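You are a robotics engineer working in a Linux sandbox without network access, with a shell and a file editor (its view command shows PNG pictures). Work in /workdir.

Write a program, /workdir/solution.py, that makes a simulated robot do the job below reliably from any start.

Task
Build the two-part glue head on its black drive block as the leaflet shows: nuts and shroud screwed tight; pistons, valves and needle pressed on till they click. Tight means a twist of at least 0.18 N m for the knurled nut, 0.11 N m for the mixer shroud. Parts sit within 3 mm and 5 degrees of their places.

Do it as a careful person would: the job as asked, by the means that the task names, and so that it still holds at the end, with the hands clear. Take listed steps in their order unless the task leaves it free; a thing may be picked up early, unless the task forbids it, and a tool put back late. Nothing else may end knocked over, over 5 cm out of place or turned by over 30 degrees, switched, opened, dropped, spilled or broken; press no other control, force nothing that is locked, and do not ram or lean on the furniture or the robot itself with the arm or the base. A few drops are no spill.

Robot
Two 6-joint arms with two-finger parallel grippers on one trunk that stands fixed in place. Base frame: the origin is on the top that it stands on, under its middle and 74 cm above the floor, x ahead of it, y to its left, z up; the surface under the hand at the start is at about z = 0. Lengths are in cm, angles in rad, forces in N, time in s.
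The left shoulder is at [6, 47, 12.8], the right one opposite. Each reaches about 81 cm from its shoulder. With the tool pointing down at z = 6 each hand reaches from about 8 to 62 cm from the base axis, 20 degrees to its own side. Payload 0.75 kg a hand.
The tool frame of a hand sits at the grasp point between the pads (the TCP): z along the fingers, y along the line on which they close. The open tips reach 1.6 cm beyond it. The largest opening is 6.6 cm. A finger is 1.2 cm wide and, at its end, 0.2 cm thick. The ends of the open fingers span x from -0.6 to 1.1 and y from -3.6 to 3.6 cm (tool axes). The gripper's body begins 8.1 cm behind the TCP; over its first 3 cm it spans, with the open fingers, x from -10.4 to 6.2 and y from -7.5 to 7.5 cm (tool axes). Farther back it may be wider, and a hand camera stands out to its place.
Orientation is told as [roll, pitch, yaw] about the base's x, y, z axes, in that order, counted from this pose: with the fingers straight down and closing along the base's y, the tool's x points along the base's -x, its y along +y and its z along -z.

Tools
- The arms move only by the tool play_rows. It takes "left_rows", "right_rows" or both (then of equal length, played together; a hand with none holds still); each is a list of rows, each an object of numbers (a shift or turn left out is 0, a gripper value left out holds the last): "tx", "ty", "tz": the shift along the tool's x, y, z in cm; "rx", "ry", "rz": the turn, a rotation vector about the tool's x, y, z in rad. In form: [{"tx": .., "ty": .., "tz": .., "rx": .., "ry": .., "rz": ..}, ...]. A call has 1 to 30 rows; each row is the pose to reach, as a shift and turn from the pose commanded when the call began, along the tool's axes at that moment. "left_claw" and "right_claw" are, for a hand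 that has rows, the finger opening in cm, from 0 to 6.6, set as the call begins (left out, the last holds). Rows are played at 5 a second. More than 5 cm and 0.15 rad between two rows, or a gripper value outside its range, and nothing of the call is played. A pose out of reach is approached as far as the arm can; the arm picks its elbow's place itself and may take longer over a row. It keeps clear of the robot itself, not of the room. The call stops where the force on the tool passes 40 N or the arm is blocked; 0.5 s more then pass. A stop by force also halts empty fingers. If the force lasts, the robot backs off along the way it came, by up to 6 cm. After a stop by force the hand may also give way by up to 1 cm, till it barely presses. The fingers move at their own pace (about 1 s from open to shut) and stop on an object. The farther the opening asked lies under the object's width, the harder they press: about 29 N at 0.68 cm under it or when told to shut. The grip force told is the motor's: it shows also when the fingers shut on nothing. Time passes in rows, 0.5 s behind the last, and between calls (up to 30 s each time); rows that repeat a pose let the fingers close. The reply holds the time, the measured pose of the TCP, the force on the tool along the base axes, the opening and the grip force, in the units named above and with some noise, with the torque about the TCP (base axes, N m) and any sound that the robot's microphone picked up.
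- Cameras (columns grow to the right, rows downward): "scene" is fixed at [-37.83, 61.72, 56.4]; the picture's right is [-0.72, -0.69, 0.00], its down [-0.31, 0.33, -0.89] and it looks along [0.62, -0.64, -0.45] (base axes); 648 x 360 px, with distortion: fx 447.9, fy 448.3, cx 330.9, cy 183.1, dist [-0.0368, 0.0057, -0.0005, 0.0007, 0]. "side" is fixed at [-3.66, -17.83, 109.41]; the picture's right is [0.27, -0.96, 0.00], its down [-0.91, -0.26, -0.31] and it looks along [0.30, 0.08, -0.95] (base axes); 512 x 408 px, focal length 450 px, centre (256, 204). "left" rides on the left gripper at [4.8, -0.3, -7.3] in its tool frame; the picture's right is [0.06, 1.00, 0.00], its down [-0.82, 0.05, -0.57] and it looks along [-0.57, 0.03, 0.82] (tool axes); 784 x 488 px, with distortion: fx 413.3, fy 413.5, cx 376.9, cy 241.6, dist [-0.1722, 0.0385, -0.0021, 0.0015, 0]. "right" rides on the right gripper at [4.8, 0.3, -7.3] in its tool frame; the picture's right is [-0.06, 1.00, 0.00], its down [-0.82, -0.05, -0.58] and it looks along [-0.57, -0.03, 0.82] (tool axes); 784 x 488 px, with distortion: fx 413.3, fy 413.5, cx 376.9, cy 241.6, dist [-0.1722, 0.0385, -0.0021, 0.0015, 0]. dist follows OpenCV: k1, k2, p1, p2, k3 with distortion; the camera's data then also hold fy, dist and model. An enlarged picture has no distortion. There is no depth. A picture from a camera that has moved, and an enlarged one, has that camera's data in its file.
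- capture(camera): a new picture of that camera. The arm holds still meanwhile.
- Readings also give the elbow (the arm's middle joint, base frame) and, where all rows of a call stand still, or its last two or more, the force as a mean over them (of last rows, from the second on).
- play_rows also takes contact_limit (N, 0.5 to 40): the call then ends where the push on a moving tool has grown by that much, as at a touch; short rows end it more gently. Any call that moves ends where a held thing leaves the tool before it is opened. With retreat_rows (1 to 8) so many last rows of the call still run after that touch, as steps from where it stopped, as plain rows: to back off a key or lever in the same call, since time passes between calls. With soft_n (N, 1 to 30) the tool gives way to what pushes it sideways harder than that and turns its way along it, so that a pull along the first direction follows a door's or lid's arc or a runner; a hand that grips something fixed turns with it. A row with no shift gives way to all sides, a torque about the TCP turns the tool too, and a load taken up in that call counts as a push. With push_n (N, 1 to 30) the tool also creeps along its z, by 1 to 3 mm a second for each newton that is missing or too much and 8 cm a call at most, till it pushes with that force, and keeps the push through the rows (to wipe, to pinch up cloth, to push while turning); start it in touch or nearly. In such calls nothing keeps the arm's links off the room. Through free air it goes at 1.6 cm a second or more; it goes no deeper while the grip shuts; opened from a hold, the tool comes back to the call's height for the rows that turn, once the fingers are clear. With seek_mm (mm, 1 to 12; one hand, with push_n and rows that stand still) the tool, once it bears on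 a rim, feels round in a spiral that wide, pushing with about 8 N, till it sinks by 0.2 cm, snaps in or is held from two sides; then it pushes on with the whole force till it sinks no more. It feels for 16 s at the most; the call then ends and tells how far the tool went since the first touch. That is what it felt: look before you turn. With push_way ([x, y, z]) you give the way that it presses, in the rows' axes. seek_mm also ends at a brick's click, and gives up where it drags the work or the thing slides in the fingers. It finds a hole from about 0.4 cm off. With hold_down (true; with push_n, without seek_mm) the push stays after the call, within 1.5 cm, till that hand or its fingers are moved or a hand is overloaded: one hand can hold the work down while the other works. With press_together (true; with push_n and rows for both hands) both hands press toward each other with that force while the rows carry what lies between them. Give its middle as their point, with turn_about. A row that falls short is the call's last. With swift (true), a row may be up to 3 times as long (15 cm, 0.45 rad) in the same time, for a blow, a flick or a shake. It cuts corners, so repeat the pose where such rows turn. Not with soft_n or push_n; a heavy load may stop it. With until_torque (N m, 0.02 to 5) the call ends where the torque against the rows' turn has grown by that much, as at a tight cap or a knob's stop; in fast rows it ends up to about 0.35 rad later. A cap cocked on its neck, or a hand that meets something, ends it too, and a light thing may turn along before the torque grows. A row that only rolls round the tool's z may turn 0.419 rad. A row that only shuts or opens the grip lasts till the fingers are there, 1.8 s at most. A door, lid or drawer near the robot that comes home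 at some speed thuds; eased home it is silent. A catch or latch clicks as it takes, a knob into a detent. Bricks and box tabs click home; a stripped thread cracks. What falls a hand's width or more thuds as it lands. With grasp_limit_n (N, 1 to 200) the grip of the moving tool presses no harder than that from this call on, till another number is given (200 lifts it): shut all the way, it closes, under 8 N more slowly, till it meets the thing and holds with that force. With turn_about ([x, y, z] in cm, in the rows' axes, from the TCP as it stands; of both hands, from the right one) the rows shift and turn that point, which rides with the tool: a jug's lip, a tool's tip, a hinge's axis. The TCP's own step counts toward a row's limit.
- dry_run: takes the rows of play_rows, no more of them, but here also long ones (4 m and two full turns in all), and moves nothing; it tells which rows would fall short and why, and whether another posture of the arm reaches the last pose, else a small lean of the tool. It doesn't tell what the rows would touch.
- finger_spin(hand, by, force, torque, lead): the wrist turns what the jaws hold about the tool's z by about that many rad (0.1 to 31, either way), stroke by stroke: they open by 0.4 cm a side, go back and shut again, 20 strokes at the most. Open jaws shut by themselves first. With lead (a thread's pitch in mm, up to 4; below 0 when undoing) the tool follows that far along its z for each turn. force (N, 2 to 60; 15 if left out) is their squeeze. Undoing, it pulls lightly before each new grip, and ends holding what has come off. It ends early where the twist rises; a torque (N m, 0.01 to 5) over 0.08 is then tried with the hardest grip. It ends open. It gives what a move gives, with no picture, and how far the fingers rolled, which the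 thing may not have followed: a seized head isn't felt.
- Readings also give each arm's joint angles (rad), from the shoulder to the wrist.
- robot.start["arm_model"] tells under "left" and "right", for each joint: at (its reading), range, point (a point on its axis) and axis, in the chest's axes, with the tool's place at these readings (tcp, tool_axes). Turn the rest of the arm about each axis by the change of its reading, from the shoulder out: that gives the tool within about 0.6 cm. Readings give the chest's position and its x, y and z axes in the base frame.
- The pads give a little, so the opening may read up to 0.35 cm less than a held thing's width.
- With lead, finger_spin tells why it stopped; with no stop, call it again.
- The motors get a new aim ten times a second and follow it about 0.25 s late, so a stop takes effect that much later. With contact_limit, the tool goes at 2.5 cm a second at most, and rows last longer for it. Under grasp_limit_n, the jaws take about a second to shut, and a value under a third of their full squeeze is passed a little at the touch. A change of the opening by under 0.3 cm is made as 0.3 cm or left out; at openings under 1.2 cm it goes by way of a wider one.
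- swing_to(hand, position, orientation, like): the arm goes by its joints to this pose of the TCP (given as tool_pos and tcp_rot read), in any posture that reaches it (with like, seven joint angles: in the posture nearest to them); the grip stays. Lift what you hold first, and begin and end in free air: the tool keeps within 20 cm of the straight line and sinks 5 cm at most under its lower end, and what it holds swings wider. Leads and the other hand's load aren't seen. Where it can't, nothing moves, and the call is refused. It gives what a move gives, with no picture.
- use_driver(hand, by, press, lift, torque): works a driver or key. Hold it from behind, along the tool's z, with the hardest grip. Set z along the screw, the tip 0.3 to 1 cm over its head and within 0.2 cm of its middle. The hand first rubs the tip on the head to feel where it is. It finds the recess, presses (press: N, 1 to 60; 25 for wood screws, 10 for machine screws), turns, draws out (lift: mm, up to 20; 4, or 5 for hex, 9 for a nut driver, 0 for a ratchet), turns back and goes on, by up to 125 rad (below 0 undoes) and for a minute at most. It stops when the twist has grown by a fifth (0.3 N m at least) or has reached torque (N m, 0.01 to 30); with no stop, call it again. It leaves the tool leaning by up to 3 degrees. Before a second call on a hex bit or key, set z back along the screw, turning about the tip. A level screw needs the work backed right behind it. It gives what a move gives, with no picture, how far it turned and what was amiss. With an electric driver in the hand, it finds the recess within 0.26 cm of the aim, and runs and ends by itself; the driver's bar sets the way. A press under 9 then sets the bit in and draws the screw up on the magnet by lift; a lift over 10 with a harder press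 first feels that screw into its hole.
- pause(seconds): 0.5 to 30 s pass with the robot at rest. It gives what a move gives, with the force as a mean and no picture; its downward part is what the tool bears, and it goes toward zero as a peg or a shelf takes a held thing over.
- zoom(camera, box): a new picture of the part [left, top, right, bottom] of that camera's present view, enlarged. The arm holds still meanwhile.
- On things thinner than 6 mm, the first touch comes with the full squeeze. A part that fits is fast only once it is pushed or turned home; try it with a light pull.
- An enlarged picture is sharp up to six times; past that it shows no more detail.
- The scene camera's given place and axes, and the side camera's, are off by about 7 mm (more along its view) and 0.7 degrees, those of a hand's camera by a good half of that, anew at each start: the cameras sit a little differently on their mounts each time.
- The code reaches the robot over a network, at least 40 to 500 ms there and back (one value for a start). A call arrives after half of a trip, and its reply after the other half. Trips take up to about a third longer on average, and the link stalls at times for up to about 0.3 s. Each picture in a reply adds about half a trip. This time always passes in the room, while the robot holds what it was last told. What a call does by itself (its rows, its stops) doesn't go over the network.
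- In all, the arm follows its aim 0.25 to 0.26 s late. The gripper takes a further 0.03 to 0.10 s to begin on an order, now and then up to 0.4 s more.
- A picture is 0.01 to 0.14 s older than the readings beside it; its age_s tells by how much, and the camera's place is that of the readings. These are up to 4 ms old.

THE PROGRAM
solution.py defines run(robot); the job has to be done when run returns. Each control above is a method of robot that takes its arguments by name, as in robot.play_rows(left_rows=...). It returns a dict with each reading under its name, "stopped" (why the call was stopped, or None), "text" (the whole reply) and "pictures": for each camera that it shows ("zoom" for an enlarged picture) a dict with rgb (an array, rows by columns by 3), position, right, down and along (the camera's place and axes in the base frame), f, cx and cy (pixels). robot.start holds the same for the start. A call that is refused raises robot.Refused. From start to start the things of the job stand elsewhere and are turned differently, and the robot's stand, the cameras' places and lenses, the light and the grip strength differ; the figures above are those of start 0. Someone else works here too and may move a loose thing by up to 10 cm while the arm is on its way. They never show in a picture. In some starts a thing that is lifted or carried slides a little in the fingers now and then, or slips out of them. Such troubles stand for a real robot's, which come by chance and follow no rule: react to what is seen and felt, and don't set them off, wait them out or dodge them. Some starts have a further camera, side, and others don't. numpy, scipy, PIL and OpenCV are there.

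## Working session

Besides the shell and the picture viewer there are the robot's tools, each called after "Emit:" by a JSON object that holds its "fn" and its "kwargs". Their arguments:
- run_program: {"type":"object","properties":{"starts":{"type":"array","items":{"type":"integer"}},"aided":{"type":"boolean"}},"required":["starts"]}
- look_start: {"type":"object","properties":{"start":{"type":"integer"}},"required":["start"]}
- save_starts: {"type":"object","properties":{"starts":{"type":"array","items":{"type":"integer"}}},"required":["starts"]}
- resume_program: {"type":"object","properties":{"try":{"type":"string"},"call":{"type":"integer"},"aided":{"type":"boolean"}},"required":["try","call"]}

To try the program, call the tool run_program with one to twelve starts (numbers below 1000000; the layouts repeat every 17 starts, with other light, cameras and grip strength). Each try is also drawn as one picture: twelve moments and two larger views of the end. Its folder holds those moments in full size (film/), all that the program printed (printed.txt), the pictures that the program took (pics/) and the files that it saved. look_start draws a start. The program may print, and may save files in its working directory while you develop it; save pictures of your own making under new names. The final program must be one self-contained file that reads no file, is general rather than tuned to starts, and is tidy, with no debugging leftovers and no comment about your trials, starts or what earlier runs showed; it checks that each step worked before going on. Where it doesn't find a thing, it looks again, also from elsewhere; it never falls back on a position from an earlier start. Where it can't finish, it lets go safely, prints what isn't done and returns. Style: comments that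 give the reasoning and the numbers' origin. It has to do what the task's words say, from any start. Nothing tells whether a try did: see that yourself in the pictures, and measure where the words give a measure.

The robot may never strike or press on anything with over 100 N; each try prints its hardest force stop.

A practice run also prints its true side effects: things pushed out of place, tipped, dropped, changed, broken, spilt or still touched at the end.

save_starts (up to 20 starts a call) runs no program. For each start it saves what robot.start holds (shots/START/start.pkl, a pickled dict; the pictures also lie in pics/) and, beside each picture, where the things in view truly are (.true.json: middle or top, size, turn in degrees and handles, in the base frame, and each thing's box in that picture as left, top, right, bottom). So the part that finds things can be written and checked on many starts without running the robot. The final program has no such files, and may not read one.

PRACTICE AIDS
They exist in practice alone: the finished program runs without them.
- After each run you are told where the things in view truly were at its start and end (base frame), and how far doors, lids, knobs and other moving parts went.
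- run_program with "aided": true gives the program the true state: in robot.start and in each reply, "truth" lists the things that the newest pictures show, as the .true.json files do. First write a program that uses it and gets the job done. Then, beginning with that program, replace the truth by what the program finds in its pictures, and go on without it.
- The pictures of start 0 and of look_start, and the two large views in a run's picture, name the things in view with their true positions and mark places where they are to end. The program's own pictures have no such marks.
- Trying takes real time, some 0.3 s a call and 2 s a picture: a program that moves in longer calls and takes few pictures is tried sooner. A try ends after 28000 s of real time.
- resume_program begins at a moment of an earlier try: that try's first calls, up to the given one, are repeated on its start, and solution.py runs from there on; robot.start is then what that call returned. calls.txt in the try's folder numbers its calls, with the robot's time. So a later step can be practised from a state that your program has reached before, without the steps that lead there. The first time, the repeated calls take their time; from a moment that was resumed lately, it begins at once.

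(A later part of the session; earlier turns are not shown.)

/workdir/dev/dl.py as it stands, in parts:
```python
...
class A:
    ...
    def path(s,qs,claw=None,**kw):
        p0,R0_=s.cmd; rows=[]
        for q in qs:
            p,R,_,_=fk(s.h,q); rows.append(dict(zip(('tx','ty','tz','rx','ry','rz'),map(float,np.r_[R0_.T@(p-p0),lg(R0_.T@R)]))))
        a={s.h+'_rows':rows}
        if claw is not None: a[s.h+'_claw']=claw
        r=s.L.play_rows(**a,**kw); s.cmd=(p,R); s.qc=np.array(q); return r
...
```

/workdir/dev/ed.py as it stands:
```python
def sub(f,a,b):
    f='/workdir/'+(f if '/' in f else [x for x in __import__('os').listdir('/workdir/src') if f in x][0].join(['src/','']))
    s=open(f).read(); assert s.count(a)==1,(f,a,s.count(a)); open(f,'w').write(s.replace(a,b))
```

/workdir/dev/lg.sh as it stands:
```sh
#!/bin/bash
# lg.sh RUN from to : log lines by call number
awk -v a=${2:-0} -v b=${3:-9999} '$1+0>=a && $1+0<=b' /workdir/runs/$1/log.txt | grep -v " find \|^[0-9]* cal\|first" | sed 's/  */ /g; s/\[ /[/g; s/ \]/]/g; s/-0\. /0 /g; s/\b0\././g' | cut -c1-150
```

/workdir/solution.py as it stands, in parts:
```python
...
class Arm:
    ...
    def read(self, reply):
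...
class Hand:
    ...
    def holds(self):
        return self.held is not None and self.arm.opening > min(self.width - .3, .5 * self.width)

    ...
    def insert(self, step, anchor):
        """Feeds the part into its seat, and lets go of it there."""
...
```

```bash
cd /workdir; grep -n "DEV" src/*.py; grep -n "as why" src/*.py; grep -n "fit.colour" src/*.py; cat dev/build.py; cat exp/dev.py | head -80
```

```text
src/20_arm.py:194:            log('creep', self, miss)  # DEV
src/40_grasps.py:174:        self.c = start.costs[arm, grasp], stations[to].costs[arm, grasp]  # DEV
src/56_find.py:139:            log('FLIPPED')  # DEV
src/56_find.py:144:            log('FLIPPED', fit.quality, other.quality)  # DEV
src/56_find.py:149:            log('LEANING', fit.quality, leaning.quality)  # DEV
src/60_cell.py:13:TO_FIND = GAUDY + FAINT  # DEV
src/60_cell.py:72:        log('picture', arm, view)  # DEV
src/60_cell.py:113:            log('first', fit)  # DEV
src/60_cell.py:126:                log('cal', fit)  # DEV
src/60_cell.py:153:            log('find', kind, fits)  # DEV
src/70_handling.py:49:        log('before', part, fit, view)  # DEV
src/70_handling.py:70:        log('gripped', part, arm, tool)  # DEV
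src/70_handling.py:113:        log('in hand', self.part, best, view)  # DEV
src/70_handling.py:182:        log('anchor', anchor, fit, view)  # DEV
src/70_handling.py:198:            log('entry', part, arm, goal, foot)  # DEV
src/70_handling.py:215:            log('down', part, arm, goal, foot)  # DEV
src/70_handling.py:219:                log('shove', part, arm, goal, foot)  # DEV
src/70_handling.py:231:            log('press %d' % force, part, arm, goal, foot)  # DEV
src/75_screwing.py:34:    log('seated', part, fit, views[-1])  # DEV
src/75_screwing.py:44:    log('seated', part, fit, views[-1])  # DEV
src/75_screwing.py:70:        log('push %d' % force, part, arm, tool, TIPS)  # DEV
src/75_screwing.py:109:        log('stroke', part, arm, part.pose @ self.grasp, part.turned)  # DEV
src/75_screwing.py:128:            log('twist', self.part, arm, self.part.pose @ self.grasp, self.part.turned)  # DEV
src/80_job.py:72:        log('plan', part, plan)  # DEV
src/80_job.py:109:                log('trouble', why)  # DEV
src/80_job.py:179:                log('trouble', why)  # DEV
src/80_job.py:191:        log('surveyed', self)  # DEV
src/80_job.py:198:            log('done', self, step)  # DEV
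src/20_arm.py:93:        except self.robot.Refused as why:
src/80_job.py:108:            except Trouble as why:
src/80_job.py:178:            except Trouble as why:
src/80_job.py:205:    except Trouble as why:
src/80_job.py:211:        except Trouble as why:
src/56_find.py:196:            fit.colour = likeness(found, attitude, views, colours, raised)
src/56_find.py:197:            fit.score = .5 * (fit.colour + lettering(found, views)) + fit.quality - .08 * (attitude == UPSIDE_DOWN)
src/75_screwing.py:33:    fit.colour = own_colour(Thing(part.kind, fit.pose), views, others)
src/75_screwing.py:35:    return fit if fit.quality > .5 and fit.colour > .33 or fit.quality + fit.colour > 1.08 else None
import sys,glob,re
s='\n\n'.join(open(f).read().rstrip('\n')+'\n' for f in sorted(glob.glob('/workdir/src/*.py')))
if len(sys.argv)==1: s=''.join(l for l in s.splitlines(True) if not l.rstrip().endswith('# DEV'))
for f in sys.argv[1:]: s+='\n\n'+open(f).read()
open('/workdir/solution.py','w').write(s); compile(s,'solution.py','exec'); print(len(s.splitlines()),'lines')
# development logging (appended to the program while developing)
import sys,time,traceback,pickle,os
np.set_printoptions(precision=2,suppress=True,linewidth=220)
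class Rec:
    def __init__(s,robot): s.r=robot; s.start=robot.start; s.Refused=robot.Refused; s.n=0; s.truth=[]; s.clock=0; s.calls=[]
    def __getattr__(s,name):
        def f(**k):
            r=getattr(s.r,name)(**k); s.n+=1; s.clock=r.get('clock',s.clock)
            if name in('capture','zoom'): s.truth=r.get('truth') or []; s.npic=s.n
            s.calls.append((name,k,{a:b for a,b in r.items() if a not in('pictures','truth','text')}))
            x=[l[:110] for l in r['text'].split('\n') if 'heard' in l or 'stopped' in l or 'out of reach' in l]
            if x and 'torque grew' not in x[0]: out('   !',*x)
            return r
        return f
LOG=None; REC=None; JOB=None; EVENTS=[]; SUMMARY=[]
def out(*a):
    print(REC.n if REC else 0,*a,file=LOG,flush=True)
def aligned():
    B=JOB.cell.block.pose; b=B[:2,3]; N=np.array([min((14.5,19.5,24.5),key=lambda x:abs(x-b[0])),min((-8,-3,2,7),key=lambda y:abs(y-b[1])),0]); return B@pose(-N)
def truth_of(kind,where):
    t=[o for o in REC.truth if o['name']==kind.name]
    if not t or JOB.cell.block is None: return None,None
    m=Thing(kind,where).middle; A=aligned(); o=min(t,key=lambda o:np.linalg.norm(carry(A,o['centre'])-m)); return m-carry(A,o['centre']),o
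def versus(kind,where):
    e,o=truth_of(kind,where)
    return '' if o is None else 'err %s tilt %.0f/%s'%(e,np.degrees(np.arccos(where[2,2])),o['tilt'])
def state(view):
    a=view.arm; return dict(n=view.n,side=a.side,q=view.q,opening=view.opening,true=(a.true.offsets,a.true.upper,a.true.fore,a.true.shoulder),mount=a.mount,things=[(t.kind.name,t.pose) for t in JOB.cell.things],truth=view.truth)
def lean_of(G): return np.degrees(np.arccos(-G[2,2]))*np.sign(G[2,0]+1e-9)
def log(what,*a):
    if what=='picture':
        arm,view=a; view.n=REC.n; view.truth=REC.truth; d=gap(arm.tool(view.q),arm.tool()); EVENTS.append(('picture',state(view),d))
    elif what in('first','cal'): out(what,a[0] and 'q %.2f a %.0f'%(a[0].quality,a[0].amount))
    elif what=='recal': out(what,len(a[0]),np.percentile(a[0],[50,90,100]))
    elif what=='find': out(what,a[0].name,'; '.join('%s z%.1f c%.2f q%.2f s%.2f'%(Thing(a[0],f.pose).middle[:2],f.pose[2,2],f.colour,f.quality,f.score) for f in a[1][:2]))
    elif what=='surveyed': out('surveyed at',REC.clock,'block',a[0].cell.block.pose[:2,3],'cpu %.0f'%time.process_time())
    elif what=='plan':
        part,c=a; out('PLAN',part.kind.name,part.middle,c.arm.side,'lean %.0f'%lean_of(c.grasp.pose),'*'*c.grasp.makeshift,'cost %.1f (%.1f %.1f)'%(c.cost,*c.c),'seat' if c.to_seat else ('stand' if c.goal[2,2]>.7 else 'lay',c.goal[:2,3]))
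    elif what in('before','in hand','anchor','flipped','seated'):
        part,fit,view=a; m=getattr(fit,'motion',np.zeros(6)); col=getattr(fit,'colour',None)
        out(' ',what,'q %.2f a %.0f'%(fit.quality,fit.amount),m[:3],np.degrees(m[3:]).round(1),versus(part.kind,fit.pose),'' if col is None else 'c %.2f'%col)
        EVENTS.append((what,state(view),dict(kind=part.kind.name,prior=fit.thing.pose,pose=fit.pose,frame=fit.frame,play=fit.play,quality=fit.quality,others=[(t.kind.name,t.pose) for t in fit.others])))
    elif what=='gripped': part,arm,tool=a; out('  gripped',arm.opening,gap(arm.tool(),tool)[:3],'B %.0f'%arm.bearing())
    elif what in('stroke','twist'): part,arm,tool,x=a; out('   ',what,'%.2f tw %.2f'%(x,-arm.torque@arm.tool()[:3,2]),-arm.miss(tool,Z)[:3],arm.opening)
    elif what=='creep': EVENTS.append(('creep',dict(n=REC.n),(a[1],a[0].bearing(),a[0].bias.copy())))
    elif what=='trouble': out('TROUBLE',repr(a[0])); SUMMARY.append('%d:%s'%(REC.n,str(a[0])[:28]))
    elif what=='done': out('DONE',a[1].kind.name,REC.clock)
    elif len(a)==4 and isinstance(a[1],Arm):
        part,arm,goal,foot=a; m=-arm.miss(goal,foot); out('   ',what,m[:3],np.degrees(m[3:5]).round(1),'B %.0f'%arm.bearing(),arm.opening,'CLICK'*arm.clicked)
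    else: out(what,*a)
_run,_Job=run,Job
class Job(_Job):
    def __init__(s,robot):
        global JOB; JOB=s; _Job.__init__(s,robot)
def run(robot):
    global LOG,REC
    LOG=open('log.txt','w'); REC=Rec(robot)
    try: _run(REC)
    except Exception: traceback.print_exc(file=LOG); SUMMARY.append(traceback.format_exc()[-200:])
    finally:
        pickle.dump((EVENTS,REC.calls),open('events.pkl','wb')); LOG.flush()
        print('done',sum(bool(p and p.home) for p in JOB.parts()),'calls',REC.n,'cpu %.0f'%time.process_time(),'|'.join(SUMMARY)[:400])
```

```bash
cd /workdir; cat > /tmp/e1.py <<'EOF'
import sys; sys.path.insert(0,'/workdir/dev')
from ed import sub
sub('75_screwing', """    fit = max(fits, key=lambda fit: fit.quality)
    log('seated', part, fit, views[-1])  # DEV
    return fit
""", """    return max(fits, key=lambda fit: fit.quality)
""")
sub('80_job', """            except Trouble as why:
                log('trouble', why)  # DEV
                if not hand.holds():""", """            except Trouble:
                log('trouble', sys.exc_info()[1])  # DEV
                if not hand.holds():""")
EOF
python3 /tmp/e1.py; python3 dev/build.py; cp solution.py dev/final_v2.py; grep -n "sys\." solution.py; python3 - <<'EOF'
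import ast,sys
src=open('/workdir/solution.py').read()
t=ast.parse(src)
names=[n.id for n in ast.walk(t) if isinstance(n,ast.Name) and isinstance(n.ctx,ast.Load)]+[n.attr for n in ast.walk(t) if isinstance(n,ast.Attribute) and isinstance(n.ctx,ast.Load)]
S=set(names)
for n in ast.walk(t):
    if isinstance(n,(ast.FunctionDef,ast.ClassDef)) and n.name not in S and not n.name.startswith('__'): print('unused def',n.name)
    if isinstance(n,ast.Name) and isinstance(n.ctx,ast.Store) and n.id not in S and n.id!='_': print('unused name',n.id,n.lineno)
    if isinstance(n,ast.Attribute) and isinstance(n.ctx,ast.Store) and n.attr not in S: print('unused attr',n.attr,n.lineno)
EOF
```

```text
2169 lines
```

```bash
cd /workdir; bash dev/lg.sh 045_start123 110 200 | cut -c1-170 | head -70; echo ----; bash dev/lg.sh 045_start119 370 420 | cut -c1-170 | head -50
```

```text
110 DONE large piston 217.0
110 PLAN small piston [36.19 4.99 .81] left lean 0 cost 2.3 (.7 1.1) seat
113 before q .69 a 58 [.04 -.02 .02] [0 0 .] err [.04 .01 -.07] tilt 0/0 
117 gripped 1.81 [-.01 .11 -.1] B 0
120 in hand q .68 a 73 [-.13 .01 -.22] [-.1 -1. -.] err [-.02 .02 -.11] tilt 1/1 
120 anchor q .55 a 195 [.02 -.04 -.02] [-.2 -.1 -.] 
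128 entry [-.06 -.02 .98] [.4 .4] B -2 1.81 
129 entry [-.01 .01 .76] [.5 .3] B -2 1.81 
130 down [.1 -.05 .86] [-.2 -.3] B -9 1.81 
131 shove [.07 .11 .78] [.2 -.2] B 6 1.81 
131 TROUBLE Trouble('it did not go in')
135 in hand q .69 a 74 [.01 0 -.01] [0 -.2 -.] err [-.05 0 -.04] tilt 1/0 
135 anchor q .53 a 173 [.02 -.01 -.01] [0 0 .1] 
143 entry [-.04 -.06 .9] [.7 .3] B -2 1.81 
144 entry [-.03 -.09 .9] [.6 .2] B -1 1.81 
145 down [.07 .02 .58] [.2 .1] B -9 1.81 
146 press 9 [.11 .05 .15] [.1 .2] B 6 1.81 
147 ! heard: snap
147 press 12 [.07 .06 .01] [.1 .2] B 11 1.81 CLICK
150 DONE small piston 266.1
150 PLAN resin barrel [13.93 23.13 2.47] left lean 0 cost 1.6 (.2 1.4) seat
152 before q .62 a 87 [.08 -.08 -.08] [-.1 -.1 -.] err [.06 -.16 -.11] tilt 0/0 
160 gripped 3.38 [.09 .08 -.2] B 0
163 in hand q .65 a 91 [-.08 . .01] [.4 .1 -.] err [.05 -.05 -.07] tilt 1/1 
163 anchor q .55 a 188 [-.03 .06 -.08] [0 .1 -.] 
172 entry [.07 0 2.37] [.5 .2] B -5 3.38 
173 entry [.06 .01 2.36] [.6 .] B -4 3.38 
174 down [-.12 . 2.74] [-.1 -.1] B -9 3.38 
175 shove [-.33 .2 2.76] [.3 .3] B 8 3.38 
175 TROUBLE Trouble('it did not go in')
179 in hand q .62 a 91 [0 . .] [-.2 -.9 -.] err [.02 -.09 -.14] tilt 1/1 
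179 anchor q .55 a 185 [-.03 .09 .01] [.1 .1 .] 
188 entry [.04 -.08 3.29] [.9 .2] B -1 3.38 
189 entry [-.04 -.16 2.92] [1. .6] B -0 3.38 
190 down [.18 -.04 2.26] [.1 -.1] B -10 3.38 
191 down [.11 -.03 .] [-.2 -.2] B -1 3.38 
195 seated q .68 a 86 [.03 -.09 -.07] [-.9 . -.] err [.03 -.05 -.1] tilt 1/0 c .76
195 DONE resin barrel 317.1
195 PLAN hardener barrel [34.99 -9.83 2.47] right lean 0 cost 1.6 (.2 1.4) seat
198 before q .64 a 82 [.04 0 -.05] [.1 -.1 -.] err [.01 . -.08] tilt 0/0 
----
371 entry [.03 -.05 1.] [.8 .2] B -1 1.38 
372 entry [.04 -.08 .99] [.7 .2] B -1 1.38 
373 down [.02 -.09 .94] [-.1 .1] B -9 1.38 
374 shove [.05 -.06 .86] [-.3 .1] B 4 1.38 
375 press 9 [.01 .07 .52] [0 .2] B 5 1.38 
376 press 12 [.02 .05 .42] [-.1 .2] B 12 1.38 
377 press 15 [.06 .08 .37] [-.1 .2] B 15 1.38 
383 seated q .68 a 45 [-.05 .04 .22] [-2.9 -.7 -.] err [-.07 .01 .12] tilt 3/5 c .88
391 push 7 [.12 -.06 -.16] [-.1 -.] B 9 .0 
392 push 10 [-.03 -.13 -.23] [-.1 .1] B 12 .0 
393 push 13 [-.05 -.14 -.24] [-.3 .2] B 16 .0 
394 push 16 [-.03 -.13 -.26] [-.5 .3] B 22 .0 
395 push 19 [-.03 -.13 -.27] [-.5 .3] B 26 .0 
396 push 22 [-.02 -.11 -.26] [-.6 .4] B 29 .0 
398 TROUBLE Trouble('it did not click')
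400 seated q .66 a 44 [-.08 .02 .2] [-1.5 -3. .] err [-.05 -.04 .1] tilt 3/4 c .91
406 push 7 [.06 -.03 -.22] [-.3 .1] B 7 .0 
407 push 10 [.03 -.07 -.24] [-.1 .] B 12 .0 
408 push 13 [.03 -.07 -.25] [-.1 -.] B 15 .0 
409 push 16 [.02 -.09 -.26] [-.2 .] B 19 .0 
410 push 19 [.03 -.07 -.28] [-.2 .1] B 23 .0 
411 ! heard: snap
411 push 22 [.16 -.15 -.67] [-.5 .1] B 23 .0 CLICK
413 DONE check valve 698.3
413 PLAN check valve [12.75 -10.16 .6] right lean -112 cost 20.3 (2.0 1.4) ('lay', array([36.3 , -1.21]))
415 before q .00 a 68 [-.01 .04 .01] [0 -.2 1.] err [-3.33 4.23 -.2] tilt 84/88 
415 TROUBLE Lost('it is not where it was')
419 PLAN check valve [17.2 -17.74 .67] right lean 90 cost 18.9 (1.5 1.4) ('lay', array([36.3 , 1.21]))
```

Emit:
{"fn": "run_program", "kwargs": {"starts": [125,126,127,128,129,130,131,132,133,134,135,136], "aided": false}}

```text
start 125: the program ran to its end; ended at 977 s after 523 calls; force stops 0; side effects: none; picture: runs/046_start125/film.png
truly, at the start (base frame, cm): resin barrel middle [15.7, 25.1, 2.5], turned -27.0 degrees; hardener barrel middle [37.7, -26.2, 2.5], turned 15.0 degrees; manifold middle [31.9, 20.5, 3.0], turned -111.0 degrees; mixer tube middle [32.2, 1.2, 3.4], turned -9.0 degrees; large piston middle [11.5, 17.3, 0.9], turned -115.0 degrees; small piston middle [8.8, -2.2, 0.9], turned 152.0 degrees; knurled nut middle [15.0, 7.9, 1.1], turned 82.0 degrees; check valve middle [27.9, -12.3, 0.7], turned -141.0 degrees; knurled nut middle [26.7, -44.5, 1.1], turned 102.0 degrees; check valve middle [35.9, -7.5, 0.7], turned -40.0 degrees; mixer shroud middle [33.8, -17.3, 1.4], turned 93.0 degrees; dosing needle middle [27.4, 3.8, 0.6], turned -154.0 degrees; leaflet middle [53.0, -4.9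, 13.3], turned -90.0 degrees; peg board middle [30.0, -29.5, 0.9], turned -90.0 degrees; parts box middle [56.7, 33.4, 2.3], turned -87.0 degrees
truly, at the end (base frame, cm): resin barrel middle [19.5, -5.9, 5.9], turned 116.0 degrees; hardener barrel middle [19.5, -10.1, 5.9], turned 53.0 degrees; manifold middle [19.5, -8.0, 10.9], turned -90.0 degrees; mixer tube middle [19.5, -8.0, 16.4], turned 0.0 degrees; large piston middle [19.5, -5.9, 5.5], turned 2.0 degrees; small piston middle [19.5, -10.1, 5.5], turned -163.0 degrees; knurled nut middle [19.5, -1.6, 11.5], turned 32.0 degrees; check valve middle [19.5, -10.9, 10.7], turned -19.0 degrees; knurled nut middle [19.5, -14.4, 11.5], turned 134.0 degrees; check valve middle [19.5, -5.1, 10.7], turned -28.0 degrees; mixer shroud middle [19.5, -8.0, 15.0], turned -51.0 degrees; dosing needle middle [19.5, -8.0, 20.3], turned 27.0 degrees; peg board middle [30.0, -29.5, 0.9], turned -90.0 degrees; push fitting middle [52.1, -55.3, 1.8], turned -89.0 degrees; push fitting middle [55.8, -49.8, 1.8], turned -85.0 degrees; spare fitting bin middle [54.0, -55.0, 3.5], turned -88.0 degrees

start 126: the program ran to its end; ended at 1017 s after 541 calls; force stops 0; side effects: none; picture: runs/046_start126/film.png
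truly, at the start (base frame, cm): resin barrel middle [27.4, 24.4, 2.5], turned -67.0 degrees; hardener barrel middle [42.4, -27.3, 2.5], turned 55.0 degrees; manifold middle [25.8, 12.2, 3.0], turned 104.0 degrees; mixer tube middle [22.7, -11.6, 3.4], turned -126.0 degrees; large piston middle [21.3, 35.4, 0.9], turned -171.0 degrees; small piston middle [10.9, 11.8, 0.9], turned -35.0 degrees; knurled nut middle [6.1, 26.6, 1.1], turned 77.0 degrees; check valve middle [28.2, 0.5, 0.7], turned 102.0 degrees; knurled nut middle [35.9, -24.9, 1.1], turned -14.0 degrees; check valve middle [22.6, -38.5, 0.7], turned 124.0 degrees; mixer shroud middle [23.1, -28.1, 1.4], turned 170.0 degrees; dosing needle middle [7.2, -31.1, 0.6], turned 61.0 degrees; leaflet middle [50.4, 1.3, 13.3], turned -96.0 degrees; peg board middle [30.0, -19.5, 0.9], turned -90.0 degrees; push fitting middle [52.1, -40.3, 1.8], turned -94.0 degrees; push fitting middle [55.8, -39.8, 1.8], turned -85.0 degrees
truly, at the end (base frame, cm): resin barrel middle [19.5, 4.1, 5.9], turned -62.0 degrees; hardener barrel middle [19.5, -0.1, 5.9], turned 162.0 degrees; manifold middle [19.5, 2.0, 10.9], turned -90.0 degrees; mixer tube middle [19.5, 2.0, 16.4], turned -133.0 degrees; large piston middle [19.5, 4.1, 5.5], turned 161.0 degrees; small piston middle [19.5, -0.1, 5.5], turned -24.0 degrees; knurled nut middle [19.5, 8.4, 11.5], turned -8.0 degrees; check valve middle [19.5, 4.9, 10.7], turned -96.0 degrees; knurled nut middle [19.5, -4.4, 11.5], turned -2.0 degrees; check valve middle [19.5, -0.9, 10.7], turned 23.0 degrees; mixer shroud middle [19.5, 2.0, 15.0], turned -15.0 degrees; dosing needle middle [19.5, 2.0, 20.3], turned 10.0 degrees; push fitting middle [52.1, -40.3, 1.8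], turned -94.0 degrees; push fitting middle [52.1, -45.3, 1.8], turned -89.0 degrees; push fitting middle [52.1, -50.4, 1.8], turned -92.0 degrees; peg board middle [30.0, -19.5, 0.9], turned -90.0 degrees

start 127: the program ran to its end; ended at 1007 s after 585 calls; force stops 0; side effects: none; picture: runs/046_start127/film.png
truly, at the start (base frame, cm): resin barrel middle [8.0, 22.5, 2.5], turned 108.0 degrees; hardener barrel middle [41.8, -33.3, 2.5], turned -11.0 degrees; manifold middle [29.3, 12.9, 3.0], turned -76.0 degrees; mixer tube middle [27.0, -37.4, 3.4], turned -107.0 degrees; large piston middle [20.2, 31.1, 0.9], turned 106.0 degrees; small piston middle [23.2, -17.7, 0.9], turned -170.0 degrees; knurled nut middle [3.9, 7.4, 1.1], turned 32.0 degrees; check valve middle [39.1, 12.0, 0.7], turned -170.0 degrees; knurled nut middle [14.9, -6.1, 1.1], turned -142.0 degrees; check valve middle [39.2, -2.3, 0.7], turned -111.0 degrees; mixer shroud middle [40.0, 3.0, 1.4], turned -165.0 degrees; dosing needle middle [5.8, -8.1, 0.6], turned 16.0 degrees; leaflet middle [56.8, 4.0, 13.3], turned -86.0 degrees; peg board middle [35.0, -24.5, 0.9], turned -90.0 degrees
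truly, at the end (base frame, cm): resin barrel middle [24.5, -0.9, 5.9], turned -155.0 degrees; hardener barrel middle [24.5, -5.1, 5.9], turned 36.0 degrees; manifold middle [24.5, -3.0, 10.9], turned -90.0 degrees; mixer tube middle [24.5, -3.0, 16.4], turned -72.0 degrees; large piston middle [24.5, -0.9, 5.5], turned 84.0 degrees; small piston middle [24.5, -5.1, 5.5], turned -147.0 degrees; knurled nut middle [24.5, 3.4, 11.5], turned -11.0 degrees; check valve middle [24.5, -0.1, 10.7], turned -72.0 degrees; knurled nut middle [24.5, -9.4, 11.5], turned 116.0 degrees; check valve middle [24.5, -5.9, 10.7], turned 135.0 degrees; mixer shroud middle [24.5, -3.0, 15.0], turned -18.0 degrees; dosing needle middle [24.5, -3.0, 20.3], turned -7.0 degrees; peg board middle [35.0, -24.5, 0.9], turned -90.0 degrees; push fitting middle [57.1, -45.3, 1.8], turned -94.0 degrees; push fitting middle [57.1, -50.3, 1.8], turned -89.0 degrees; push fitting middle [57.1, -55.4, 1.8], turned -92.0 degrees

start 128: the program ran to its end; ended at 1031 s after 590 calls; force stops 0; side effects: none; picture: runs/046_start128/film.png
truly, at the start (base frame, cm): resin barrel middle [4.5, 24.7, 2.5], turned -27.0 degrees; hardener barrel middle [29.7, 0.7, 2.5], turned 169.0 degrees; manifold middle [31.3, 11.9, 3.0], turned 73.0 degrees; mixer tube middle [16.3, -26.8, 3.4], turned 67.0 degrees; large piston middle [18.6, 25.9, 0.9], turned -33.0 degrees; small piston middle [11.5, -7.6, 0.9], turned -11.0 degrees; knurled nut middle [24.9, 24.3, 1.1], turned -56.0 degrees; check valve middle [14.9, -19.2, 0.7], turned 30.0 degrees; knurled nut middle [23.3, -18.8, 1.1], turned 132.0 degrees; check valve middle [2.0, -27.2, 0.7], turned -143.0 degrees; mixer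 shroud middle [22.5, -9.4, 1.7], turned -20.0 degrees; dosing needle middle [23.0, -23.3, 0.6], turned 155.0 degrees; leaflet middle [50.2, -6.1, 13.3], turned -94.0 degrees; peg board middle [30.0, -19.5, 0.9], turned -90.0 degrees; push fitting middle [52.1, -40.3, 1.8], turned -94.0 degrees; push fitting middle [55.8, -39.8, 1.8], turned -85.0 degrees
truly, at the end (base frame, cm): resin barrel middle [19.5, 4.1, 5.9], turned -102.0 degrees; hardener barrel middle [19.5, -0.1, 5.9], turned 146.0 degrees; manifold middle [19.5, 2.0, 10.9], turned -90.0 degrees; mixer tube middle [19.5, 2.0, 16.4], turned -20.0 degrees; large piston middle [19.5, 4.1, 5.5], turned -31.0 degrees; small piston middle [19.5, -0.1, 5.5], turned 63.0 degrees; knurled nut middle [19.5, 8.4, 11.5], turned -41.0 degrees; check valve middle [19.5, 5.0, 10.7], turned 121.0 degrees; knurled nut middle [19.5, -4.4, 11.5], turned 105.0 degrees; check valve middle [19.5, -0.9, 10.7], turned 91.0 degrees; mixer shroud middle [19.5, 2.0, 15.0], turned -14.0 degrees; dosing needle middle [19.5, 2.0, 20.3], turned -20.0 degrees; push fitting middle [52.1, -40.3, 1.8], turned -94.0 degrees; push fitting middle [52.1, -45.3, 1.8], turned -89.0 degrees; push fitting middle [52.1, -50.4, 1.8], turned -92.0 degrees; peg board middle [30.0, -19.5, 0.9], turned -90.0 degrees

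start 129: the program ran to its end; ended at 961 s after 579 calls; force stops 0; side effects: none; picture: runs/046_start129/film.png
truly, at the start (base frame, cm): resin barrel middle [33.8, 16.4, 2.5], turned -102.0 degrees; hardener barrel middle [38.9, 0.7, 2.5], turned -47.0 degrees; manifold middle [27.2, 38.7, 3.0], turned 29.0 degrees; mixer tube middle [24.6, -5.2, 3.4], turned -172.0 degrees; large piston middle [22.6, 29.0, 0.9], turned -36.0 degrees; small piston middle [9.4, 0.1, 0.9], turned 145.0 degrees; knurled nut middle [6.7, 31.7, 1.1], turned 18.0 degrees; check valve middle [19.7, -13.3, 0.7], turned 169.0 degrees; knurled nut middle [14.3, -28.0, 1.1], turned 56.0 degrees; check valve middle [38.8, 7.4, 0.7], turned -124.0 degrees; mixer shroud middle [43.1, -17.1, 1.4], turned -107.0 degrees; dosing needle middle [26.1, -18.3, 0.6], turned -105.0 degrees; leaflet middle [55.3, 17.2, 13.3], turned -95.0 degrees; push fitting middle [57.1, -45.4, 1.8], turned -92.0 degrees; push fitting middle [57.1, -40.3, 1.8], turned -89.0 degrees; push fitting middle [57.1, -35.3, 1.8], turned -94.0 degrees
truly, at the end (base frame, cm): resin barrel middle [24.5, 9.1, 5.9], turned -125.0 degrees; hardener barrel middle [24.5, 4.9, 5.9], turned 169.0 degrees; manifold middle [24.5, 7.0, 10.9], turned -90.0 degrees; mixer tube middle [24.5, 7.0, 16.4], turned 60.0 degrees; large piston middle [24.5, 9.1, 5.5], turned -46.0 degrees; small piston middle [24.5, 4.9, 5.5], turned 37.0 degrees; knurled nut middle [24.5, 13.4, 11.5], turned -28.0 degrees; check valve middle [24.5, 4.1, 10.7], turned -102.0 degrees; knurled nut middle [24.5, 0.6, 11.5], turned 47.0 degrees; check valve middle [24.5, 9.9, 10.7], turned -71.0 degrees; mixer shroud middle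 [24.5, 7.0, 15.0], turned -79.0 degrees; dosing needle middle [24.5, 7.0, 20.3], turned -46.0 degrees; push fitting middle [57.1, -40.3, 1.8], turned -89.0 degrees; push fitting middle [57.1, -45.4, 1.8], turned -92.0 degrees; push fitting middle [57.1, -35.3, 1.8], turned -94.0 degrees; peg board middle [35.0, -14.5, 0.9], turned -90.0 degrees

start 130: the program ran to its end; ended at 1241 s after 614 calls; force stops 0; side effects: none; picture: runs/046_start130/film.png
truly, at the start (base frame, cm): resin barrel middle [28.1, 11.3, 2.5], turned -82.0 degrees; hardener barrel middle [29.6, -35.8, 2.5], turned -70.0 degrees; manifold middle [17.4, 29.8, 3.0], turned 147.0 degrees; mixer tube middle [36.3, -16.2, 4.2], turned 81.0 degrees; large piston middle [11.8, 19.8, 0.9], turned 21.0 degrees; small piston middle [32.2, 6.5, 0.9], turned 9.0 degrees; knurled nut middle [9.8, -8.2, 1.1], turned 39.0 degrees; check valve middle [12.8, 8.5, 0.7], turned -34.0 degrees; knurled nut middle [18.9, -45.4, 1.1], turned 92.0 degrees; check valve middle [21.6, -20.0, 0.7], turned -89.0 degrees; mixer shroud middle [23.0, -16.6, 1.4], turned -97.0 degrees; dosing needle middle [14.7, -25.6, 0.6], turned 32.0 degrees; peg board middle [34.9, -14.5, 0.9], turned -96.0 degrees; leaflet middle [50.3, -8.9, 13.3], turned -91.0 degrees; parts box middle [57.1, 49.8, 2.3], turned -90.0 degrees; push fitting middle [52.1, -45.3, 1.8], turned -94.0 degrees
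truly, at the end (base frame, cm): resin barrel middle [19.5, -0.9, 5.9], turned -57.0 degrees; hardener barrel middle [19.5, -5.1, 5.9], turned -34.0 degrees; manifold middle [19.5, -3.0, 10.9], turned -90.0 degrees; mixer tube middle [19.5, -3.0, 16.4], turned 104.0 degrees; large piston middle [19.5, -0.9, 5.5], turned 10.0 degrees; small piston middle [19.5, -5.1, 5.5], turned 83.0 degrees; knurled nut middle [19.5, 3.4, 11.5], turned 80.0 degrees; check valve middle [19.5, -0.1, 10.7], turned 147.0 degrees; knurled nut middle [19.5, -9.4, 11.5], turned 110.0 degrees; check valve middle [19.5, -5.9, 10.7], turned 106.0 degrees; mixer shroud middle [19.5, -3.0, 15.0], turned -73.0 degrees; dosing needle middle [19.5, -3.0, 20.3], turned 6.0 degrees; push fitting middle [52.1, -45.3, 1.8], turned -94.0 degrees; push fitting middle [52.1, -50.3, 1.8], turned -89.0 degrees; spare fitting bin middle [54.0, -50.0, 3.5], turned -88.0 degrees; push fitting middle [55.8, -44.8, 1.8], turned -85.0 degrees

start 131: the program ran to its end; ended at 1025 s after 621 calls; force stops 0; side effects: none; picture: runs/046_start131/film.png
truly, at the start (base frame, cm): resin barrel middle [33.2, 22.5, 2.5], turned -103.0 degrees; hardener barrel middle [0.1, -22.1, 2.5], turned 147.0 degrees; manifold middle [24.5, 27.6, 3.0], turned -98.0 degrees; mixer tube middle [35.5, 5.6, 3.4], turned 52.0 degrees; large piston middle [35.4, 15.2, 0.9], turned 18.0 degrees; small piston middle [10.5, -8.8, 0.9], turned -90.0 degrees; knurled nut middle [14.9, 17.5, 1.1], turned 117.0 degrees; check valve middle [31.7, -6.2, 0.7], turned -122.0 degrees; knurled nut middle [7.6, -13.3, 1.1], turned -65.0 degrees; check valve middle [11.8, -22.9, 0.7], turned -151.0 degrees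; mixer shroud middle [22.1, -35.3, 1.4], turned -85.0 degrees; dosing needle middle [16.3, -15.3, 0.6], turned -31.0 degrees; leaflet middle [50.0, 14.3, 13.3], turned -89.0 degrees; peg board middle [30.0, -19.5, 0.9], turned -90.0 degrees; parts box middle [56.7, 43.3, 2.3], turned -87.0 degrees; parts box middle [57.1, 54.8, 2.3], turned -90.0 degrees
truly, at the end (base frame, cm): resin barrel middle [19.5, 4.1, 5.9], turned -105.0 degrees; hardener barrel middle [19.5, -0.1, 5.9], turned 79.0 degrees; manifold middle [19.5, 2.0, 10.9], turned -90.0 degrees; mixer tube middle [19.5, 2.0, 16.4], turned 74.0 degrees; large piston middle [19.5, 4.1, 5.5], turned 9.0 degrees; small piston middle [19.5, -0.1, 5.5], turned -74.0 degrees; knurled nut middle [19.5, 8.4, 11.5], turned 48.0 degrees; check valve middle [19.5, 4.9, 10.7], turned -69.0 degrees; knurled nut middle [19.5, -4.4, 11.5], turned -72.0 degrees; check valve middle [19.5, -0.9, 10.7], turned 71.0 degrees; mixer shroud middle [19.5, 2.0, 15.0], turned -57.0 degrees; dosing needle middle [19.5, 2.0, 20.3], turned -76.0 degrees; push fitting middle [52.1, -40.3, 1.8], turned -94.0 degrees; push fitting middle [52.1, -45.3, 1.8], turned -89.0 degrees; push fitting middle [52.1, -50.4, 1.8], turned -92.0 degrees; spare fitting bin middle [54.0, -45.0, 3.5], turned -88.0 degrees

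start 132: the program ran to its end; ended at 1097 s after 597 calls; force stops 0; side effects: none; picture: runs/046_start132/film.png
truly, at the start (base frame, cm): resin barrel middle [35.0, 8.5, 2.5], turned -143.0 degrees; hardener barrel middle [26.3, -18.5, 2.5], turned -72.0 degrees; manifold middle [29.3, 36.3, 3.0], turned 86.0 degrees; mixer tube middle [14.3, -16.2, 3.4], turned -161.0 degrees; large piston middle [44.7, 20.9, 0.9], turned -40.0 degrees; small piston middle [7.9, -28.5, 0.9], turned 98.0 degrees; knurled nut middle [8.3, 20.6, 1.1], turned 169.0 degrees; check valve middle [22.5, 8.2, 0.7], turned 43.0 degrees; knurled nut middle [34.8, -6.2, 1.1], turned 26.0 degrees; check valve middle [9.2, -14.9, 0.7], turned -68.0 degrees; mixer shroud middle [19.4, -36.3, 1.4], turned -85.0 degrees; dosing needle middle [39.4, -0.7, 0.6], turned 95.0 degrees; peg board middle [35.0, -24.5, 0.9], turned -90.0 degrees; leaflet middle [56.2, -8.7, 13.3], turned -96.0 degrees; parts box middle [61.7, 38.3, 2.3], turned -87.0 degrees
truly, at the end (base frame, cm): resin barrel middle [24.5, -0.9, 5.9], turned -160.0 degrees; hardener barrel middle [24.5, -5.1, 5.9], turned -61.0 degrees; manifold middle [24.5, -3.0, 10.9], turned -90.0 degrees; mixer tube middle [24.5, -3.0, 16.4], turned -100.0 degrees; small piston middle [24.5, -5.1, 5.5], turned 133.0 degrees; knurled nut middle [24.5, 3.4, 11.5], turned 168.0 degrees; check valve middle [24.5, -0.1, 10.7], turned -64.0 degrees; knurled nut middle [24.5, -9.4, 11.5], turned 57.0 degrees; check valve middle [24.5, -5.9, 10.7], turned 91.0 degrees; mixer shroud middle [24.5, -3.0, 15.0], turned -4.0 degrees; dosing needle middle [24.5, -3.0, 20.3], turned -21.0 degrees; peg board middle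 [35.0, -24.5, 0.9], turned -90.0 degrees; push fitting middle [57.1, -45.3, 1.8], turned -94.0 degrees; push fitting middle [57.1, -50.3, 1.8], turned -89.0 degrees; spare fitting bin middle [59.0, -50.0, 3.5], turned -88.0 degrees; push fitting middle [60.8, -44.8, 1.8], turned -85.0 degrees

start 133: the program ran to its end; ended at 928 s after 556 calls; force stops 0; side effects: none; picture: runs/046_start133/film.png
truly, at the start (base frame, cm): resin barrel middle [1.4, 13.4, 2.5], turned 157.0 degrees; hardener barrel middle [0.6, -20.3, 2.5], turned 143.0 degrees; manifold middle [23.8, 0.1, 3.0], turned 133.0 degrees; mixer tube middle [28.9, -14.0, 3.4], turned -21.0 degrees; large piston middle [9.3, 27.9, 0.9], turned -46.0 degrees; small piston middle [5.2, 5.8, 0.9], turned -114.0 degrees; knurled nut middle [19.9, 18.4, 1.1], turned 147.0 degrees; check valve middle [2.8, -30.9, 0.7], turned 124.0 degrees; knurled nut middle [40.5, -37.4, 1.1], turned 87.0 degrees; check valve middle [32.3, -31.3, 0.7], turned -84.0 degrees; mixer shroud middle [20.8, -17.6, 1.4], turned -77.0 degrees; dosing needle middle [6.0, -7.0, 0.6], turned -30.0 degrees; leaflet middle [45.4, 2.6, 13.3], turned -98.0 degrees; peg board middle [25.0, -29.5, 0.9], turned -90.0 degrees; push fitting middle [47.1, -50.3, 1.8], turned -94.0 degrees; push fitting middle [50.8, -49.8, 1.8], turned -85.0 degrees
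truly, at the end (base frame, cm): resin barrel middle [14.5, -5.9, 5.9], turned 148.0 degrees; hardener barrel middle [14.5, -10.2, 5.9], turned 63.0 degrees; manifold middle [14.5, -8.0, 10.9], turned -90.0 degrees; mixer tube middle [14.5, -8.0, 16.4], turned -54.0 degrees; large piston middle [14.5, -5.9, 5.5], turned 6.0 degrees; small piston middle [14.5, -10.1, 5.5], turned -124.0 degrees; knurled nut middle [14.5, -1.6, 11.5], turned 173.0 degrees; check valve middle [14.5, -5.1, 10.7], turned 112.0 degrees; knurled nut middle [14.5, -14.4, 11.5], turned -29.0 degrees; check valve middle [14.5, -10.9, 10.7], turned 54.0 degrees; mixer shroud middle [14.5, -8.0, 15.0], turned -2.0 degrees; dosing needle middle [14.5, -8.0, 20.3], turned 13.0 degrees; peg board middle [25.0, -29.5, 0.9], turned -90.0 degrees; push fitting middle [47.1, -50.3, 1.8], turned -94.0 degrees; parts box middle [52.1, 44.8, 2.3], turned -90.0 degrees; push fitting middle [50.8, -49.8, 1.8], turned -85.0 degrees

start 134: the program ran to its end; ended at 932 s after 508 calls; force stops 0; side effects: none; picture: runs/046_start134/film.png
truly, at the start (base frame, cm): resin barrel middle [31.5, 15.0, 2.5], turned -67.0 degrees; hardener barrel middle [35.9, -6.5, 2.5], turned 169.0 degrees; manifold middle [15.2, 6.6, 3.0], turned -97.0 degrees; mixer tube middle [41.6, -17.1, 3.4], turned 142.0 degrees; large piston middle [35.2, 20.4, 0.9], turned -178.0 degrees; small piston middle [37.8, 5.6, 0.9], turned -81.0 degrees; knurled nut middle [11.4, 27.7, 1.1], turned 133.0 degrees; check valve middle [18.2, -6.1, 0.7], turned 45.0 degrees; knurled nut middle [27.4, -17.5, 1.1], turned -42.0 degrees; check valve middle [36.9, -11.7, 0.7], turned -106.0 degrees; mixer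 shroud middle [26.5, -27.1, 1.4], turned 34.0 degrees; dosing needle middle [20.1, -16.3, 0.6], turned 137.0 degrees; peg board middle [35.0, -24.5, 0.9], turned -90.0 degrees; leaflet middle [53.4, 7.7, 13.3], turned -85.0 degrees; parts box middle [61.7, 38.3, 2.3], turned -87.0 degrees
truly, at the end (base frame, cm): resin barrel middle [24.5, -0.9, 5.9], turned -90.0 degrees; hardener barrel middle [24.5, -5.1, 5.9], turned 170.0 degrees; manifold middle [24.5, -3.0, 10.9], turned -90.0 degrees; mixer tube middle [24.5, -3.0, 16.4], turned 164.0 degrees; large piston middle [24.5, -0.9, 5.5], turned 149.0 degrees; small piston middle [24.5, -5.1, 5.5], turned -105.0 degrees; knurled nut middle [24.5, 3.4, 11.5], turned 95.0 degrees; check valve middle [24.5, -0.1, 10.7], turned 80.0 degrees; knurled nut middle [24.5, -9.4, 11.5], turned -61.0 degrees; check valve middle [24.5, -5.9, 10.7], turned 108.0 degrees; mixer shroud middle [24.5, -3.0, 15.0], turned -106.0 degrees; dosing needle middle [24.5, -3.0, 20.3], turned -20.0 degrees; peg board middle [35.0, -24.5, 0.9], turned -90.0 degrees; push fitting middle [57.1, -45.3, 1.8], turned -94.0 degrees; push fitting middle [57.1, -50.3, 1.8], turned -89.0 degrees; spare fitting bin middle [59.0, -50.0, 3.5], turned -88.0 degrees

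start 135: the program ran to its end; ended at 934 s after 558 calls; force stops 0; side effects: none; picture: runs/046_start135/film.png
truly, at the start (base frame, cm): resin barrel middle [39.1, -10.0, 2.5], turned 65.0 degrees; hardener barrel middle [16.3, -31.6, 2.5], turned 179.0 degrees; manifold middle [3.6, 24.2, 3.0], turned -79.0 degrees; mixer tube middle [15.0, -21.3, 3.4], turned -110.0 degrees; large piston middle [6.5, -8.2, 0.9], turned -104.0 degrees; small piston middle [21.5, -38.0, 0.9], turned -94.0 degrees; knurled nut middle [30.9, 27.7, 1.1], turned 118.0 degrees; check valve middle [34.2, -2.5, 0.7], turned 32.0 degrees; knurled nut middle [28.1, -38.7, 1.1], turned -95.0 degrees; check valve middle [32.8, -11.5, 0.7], turned -156.0 degrees; mixer shroud middle [46.6, -26.5, 1.4], turned 8.0 degrees; dosing needle middle [36.7, -18.2, 0.8], turned -78.0 degrees; peg board middle [32.8, -22.9, 0.9], turned -90.0 degrees; leaflet middle [54.9, -1.1, 13.3], turned -85.0 degrees
truly, at the end (base frame, cm): resin barrel middle [24.5, -0.9, 5.9], turned -35.0 degrees; hardener barrel middle [24.5, -5.1, 5.9], turned 159.0 degrees; manifold middle [24.5, -3.0, 10.9], turned -90.0 degrees; mixer tube middle [24.5, -3.0, 16.4], turned -118.0 degrees; knurled nut middle [24.5, 3.4, 11.5], turned 78.0 degrees; check valve middle [24.5, -0.1, 10.7], turned 82.0 degrees; knurled nut middle [24.5, -9.4, 11.5], turned -70.0 degrees; check valve middle [24.5, -5.9, 10.7], turned -177.0 degrees; mixer shroud middle [24.5, -3.0, 15.0], turned -138.0 degrees; dosing needle middle [24.5, -3.0, 20.3], turned -74.0 degrees; peg board middle [32.8, -23.0, 0.9], turned -90.0 degrees; push fitting middle [57.1, -45.3, 1.8], turned -94.0 degrees; push fitting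 middle [57.1, -50.3, 1.8], turned -89.0 degrees; push fitting middle [57.1, -55.4, 1.8], turned -92.0 degrees; spare fitting bin middle [59.0, -50.0, 3.5], turned -88.0 degrees; push fitting middle [60.8, -44.8, 1.8], turned -85.0 degrees

start 136: the program ran to its end; ended at 1065 s after 566 calls; force stops 0; side effects: none; picture: runs/046_start136/film.png
truly, at the start (base frame, cm): resin barrel middle [3.7, 22.8, 2.5], turned 87.0 degrees; hardener barrel middle [39.4, -3.7, 2.5], turned 37.0 degrees; manifold middle [31.8, 17.0, 3.0], turned -30.0 degrees; mixer tube middle [20.6, -0.2, 4.2], turned 5.0 degrees; large piston middle [32.2, -3.3, 0.9], turned -14.0 degrees; small piston middle [40.1, -13.2, 0.9], turned 108.0 degrees; knurled nut middle [32.6, 25.5, 1.1], turned 178.0 degrees; check valve middle [12.2, -10.3, 0.7], turned -27.0 degrees; knurled nut middle [36.8, -38.8, 1.1], turned 77.0 degrees; check valve middle [41.3, 3.7, 0.7], turned -66.0 degrees; mixer shroud middle [12.1, -18.7, 1.4], turned -157.0 degrees; dosing needle middle [32.4, -23.1, 1.4], turned 67.0 degrees; peg board middle [30.2, -23.2, 0.9], turned -69.0 degrees; parts box middle [61.7, 38.4, 2.3], turned -87.0 degrees; push fitting middle [57.1, -45.3, 1.8], turned -94.0 degrees; push fitting middle [57.1, -50.3, 1.8], turned -89.0 degrees
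truly, at the end (base frame, cm): resin barrel middle [24.5, -0.8, 5.9], turned 142.0 degrees; hardener barrel middle [24.5, -5.1, 5.9], turned 112.0 degrees; manifold middle [24.5, -3.0, 10.9], turned -90.0 degrees; mixer tube middle [24.5, -3.0, 16.4], turned 80.0 degrees; large piston middle [24.5, -0.9, 5.5], turned -5.0 degrees; small piston middle [24.5, -5.1, 5.5], turned 130.0 degrees; knurled nut middle [24.5, 3.4, 11.5], turned 117.0 degrees; check valve middle [24.5, -5.9, 10.7], turned 139.0 degrees; knurled nut middle [24.5, -9.4, 11.5], turned 111.0 degrees; check valve middle [24.5, -0.1, 10.8], turned -79.0 degrees; mixer shroud middle [24.5, -3.0, 15.0], turned -32.0 degrees; dosing needle middle [24.5, -3.0, 20.3], turned -5.0 degrees; peg board middle [30.2, -23.3, 0.9], turned -69.0 degrees; push fitting middle [57.1, -45.3, 1.8], turned -94.0 degrees; push fitting middle [57.1, -50.3, 1.8], turned -89.0 degrees; push fitting middle [57.1, -55.4, 1.8], turned -92.0 degrees
```

```bash
cd /workdir; ls runs/046_start132 runs/046_start132/film; for s in $(seq 125 136); do echo -n "$s printed: "; wc -c < runs/046_start$s/printed.txt; done; head -c 1500 runs/046_start132/calls.txt; echo; grep -h -o -i "heard[^,;]*\|left the [a-z]*\|slip[a-z]*\|thud[a-z]*" runs/046_start*/calls.txt | sort | uniq -c
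```

```text
runs/046_start132:
calls.txt
film
film.png
pics
printed.txt
solution.py

runs/046_start132/film:
00_0s.png
01_40s.png
02_62s.png
03_121s.png
04_206s.png
05_256s.png
06_352s.png
07_442s.png
08_610s.png
09_858s.png
10_961s.png
11_1097s.png
125 printed: 0
126 printed: 0
127 printed: 0
128 printed: 0
129 printed: 0
130 printed: 0
131 printed: 0
132 printed: 0
133 printed: 0
134 printed: 0
135 printed: 0
136 printed: 0
1 2.5 s play_rows
2 4.4 s play_rows
3 4.6 s capture
4 7.4 s play_rows
5 7.6 s capture
6 9.4 s play_rows
7 9.6 s capture
8 11.5 s play_rows
9 11.7 s capture
10 14.9 s play_rows
11 15.1 s capture
12 17.7 s play_rows
13 17.9 s capture
14 19.9 s play_rows
15 20.1 s capture
16 22.1 s play_rows
17 22.3 s capture
18 24.1 s play_rows
19 24.2 s capture
20 28.0 s play_rows
21 28.2 s capture
22 30.0 s play_rows
23 30.1 s capture
24 33.1 s play_rows
25 33.3 s capture
26 35.3 s play_rows
27 35.5 s capture
28 39.7 s play_rows
29 42.3 s play_rows
30 42.5 s capture
31 45.0 s play_rows
32 45.1 s capture
33 46.9 s play_rows
34 47.0 s capture
35 48.6 s play_rows
36 48.7 s capture
37 51.9 s play_rows
38 52.0 s capture
39 56.9 s play_rows
40 57.1 s capture
41 59.4 s play_rows
42 59.6 s capture
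43 61.8 s play_rows
44 62.0 s capture
45 63.4 s play_rows
46 63.5 s capture
47 68.3 s play_rows
48 68.5 s capture
49 70.3 s play_rows
50 70.4 s capture
51 71.8 s play_rows
52 72.0 s capture
53 77.4 s play_rows
54 77.5 s capture
55 92.5 s play_rows
56 92.7 s capture
57 100.4 s play_rows
58 103.1 s play_rows
59 103.3 s capture
60 113.6 s play_rows
61 116.1 s play_rows
62 116.3 s capture
63 120.9 s play_rows
64 121.1 s capture
65 125.7 s play_rows
66 125.9 s capture
67 155.8 s play_rows
68 159.5 s play_rows
69 159.7 s capture
70 160.9 s play_rows
71 162.0 s play_rows
72 163.1 s play_rows
73 164.1 s play_rows
74 165.2 s play_rows
75 166.3 s play_rows
76 167.4 s play_rows
77 168.5 s play_rows
78 169.4 s play_row
```

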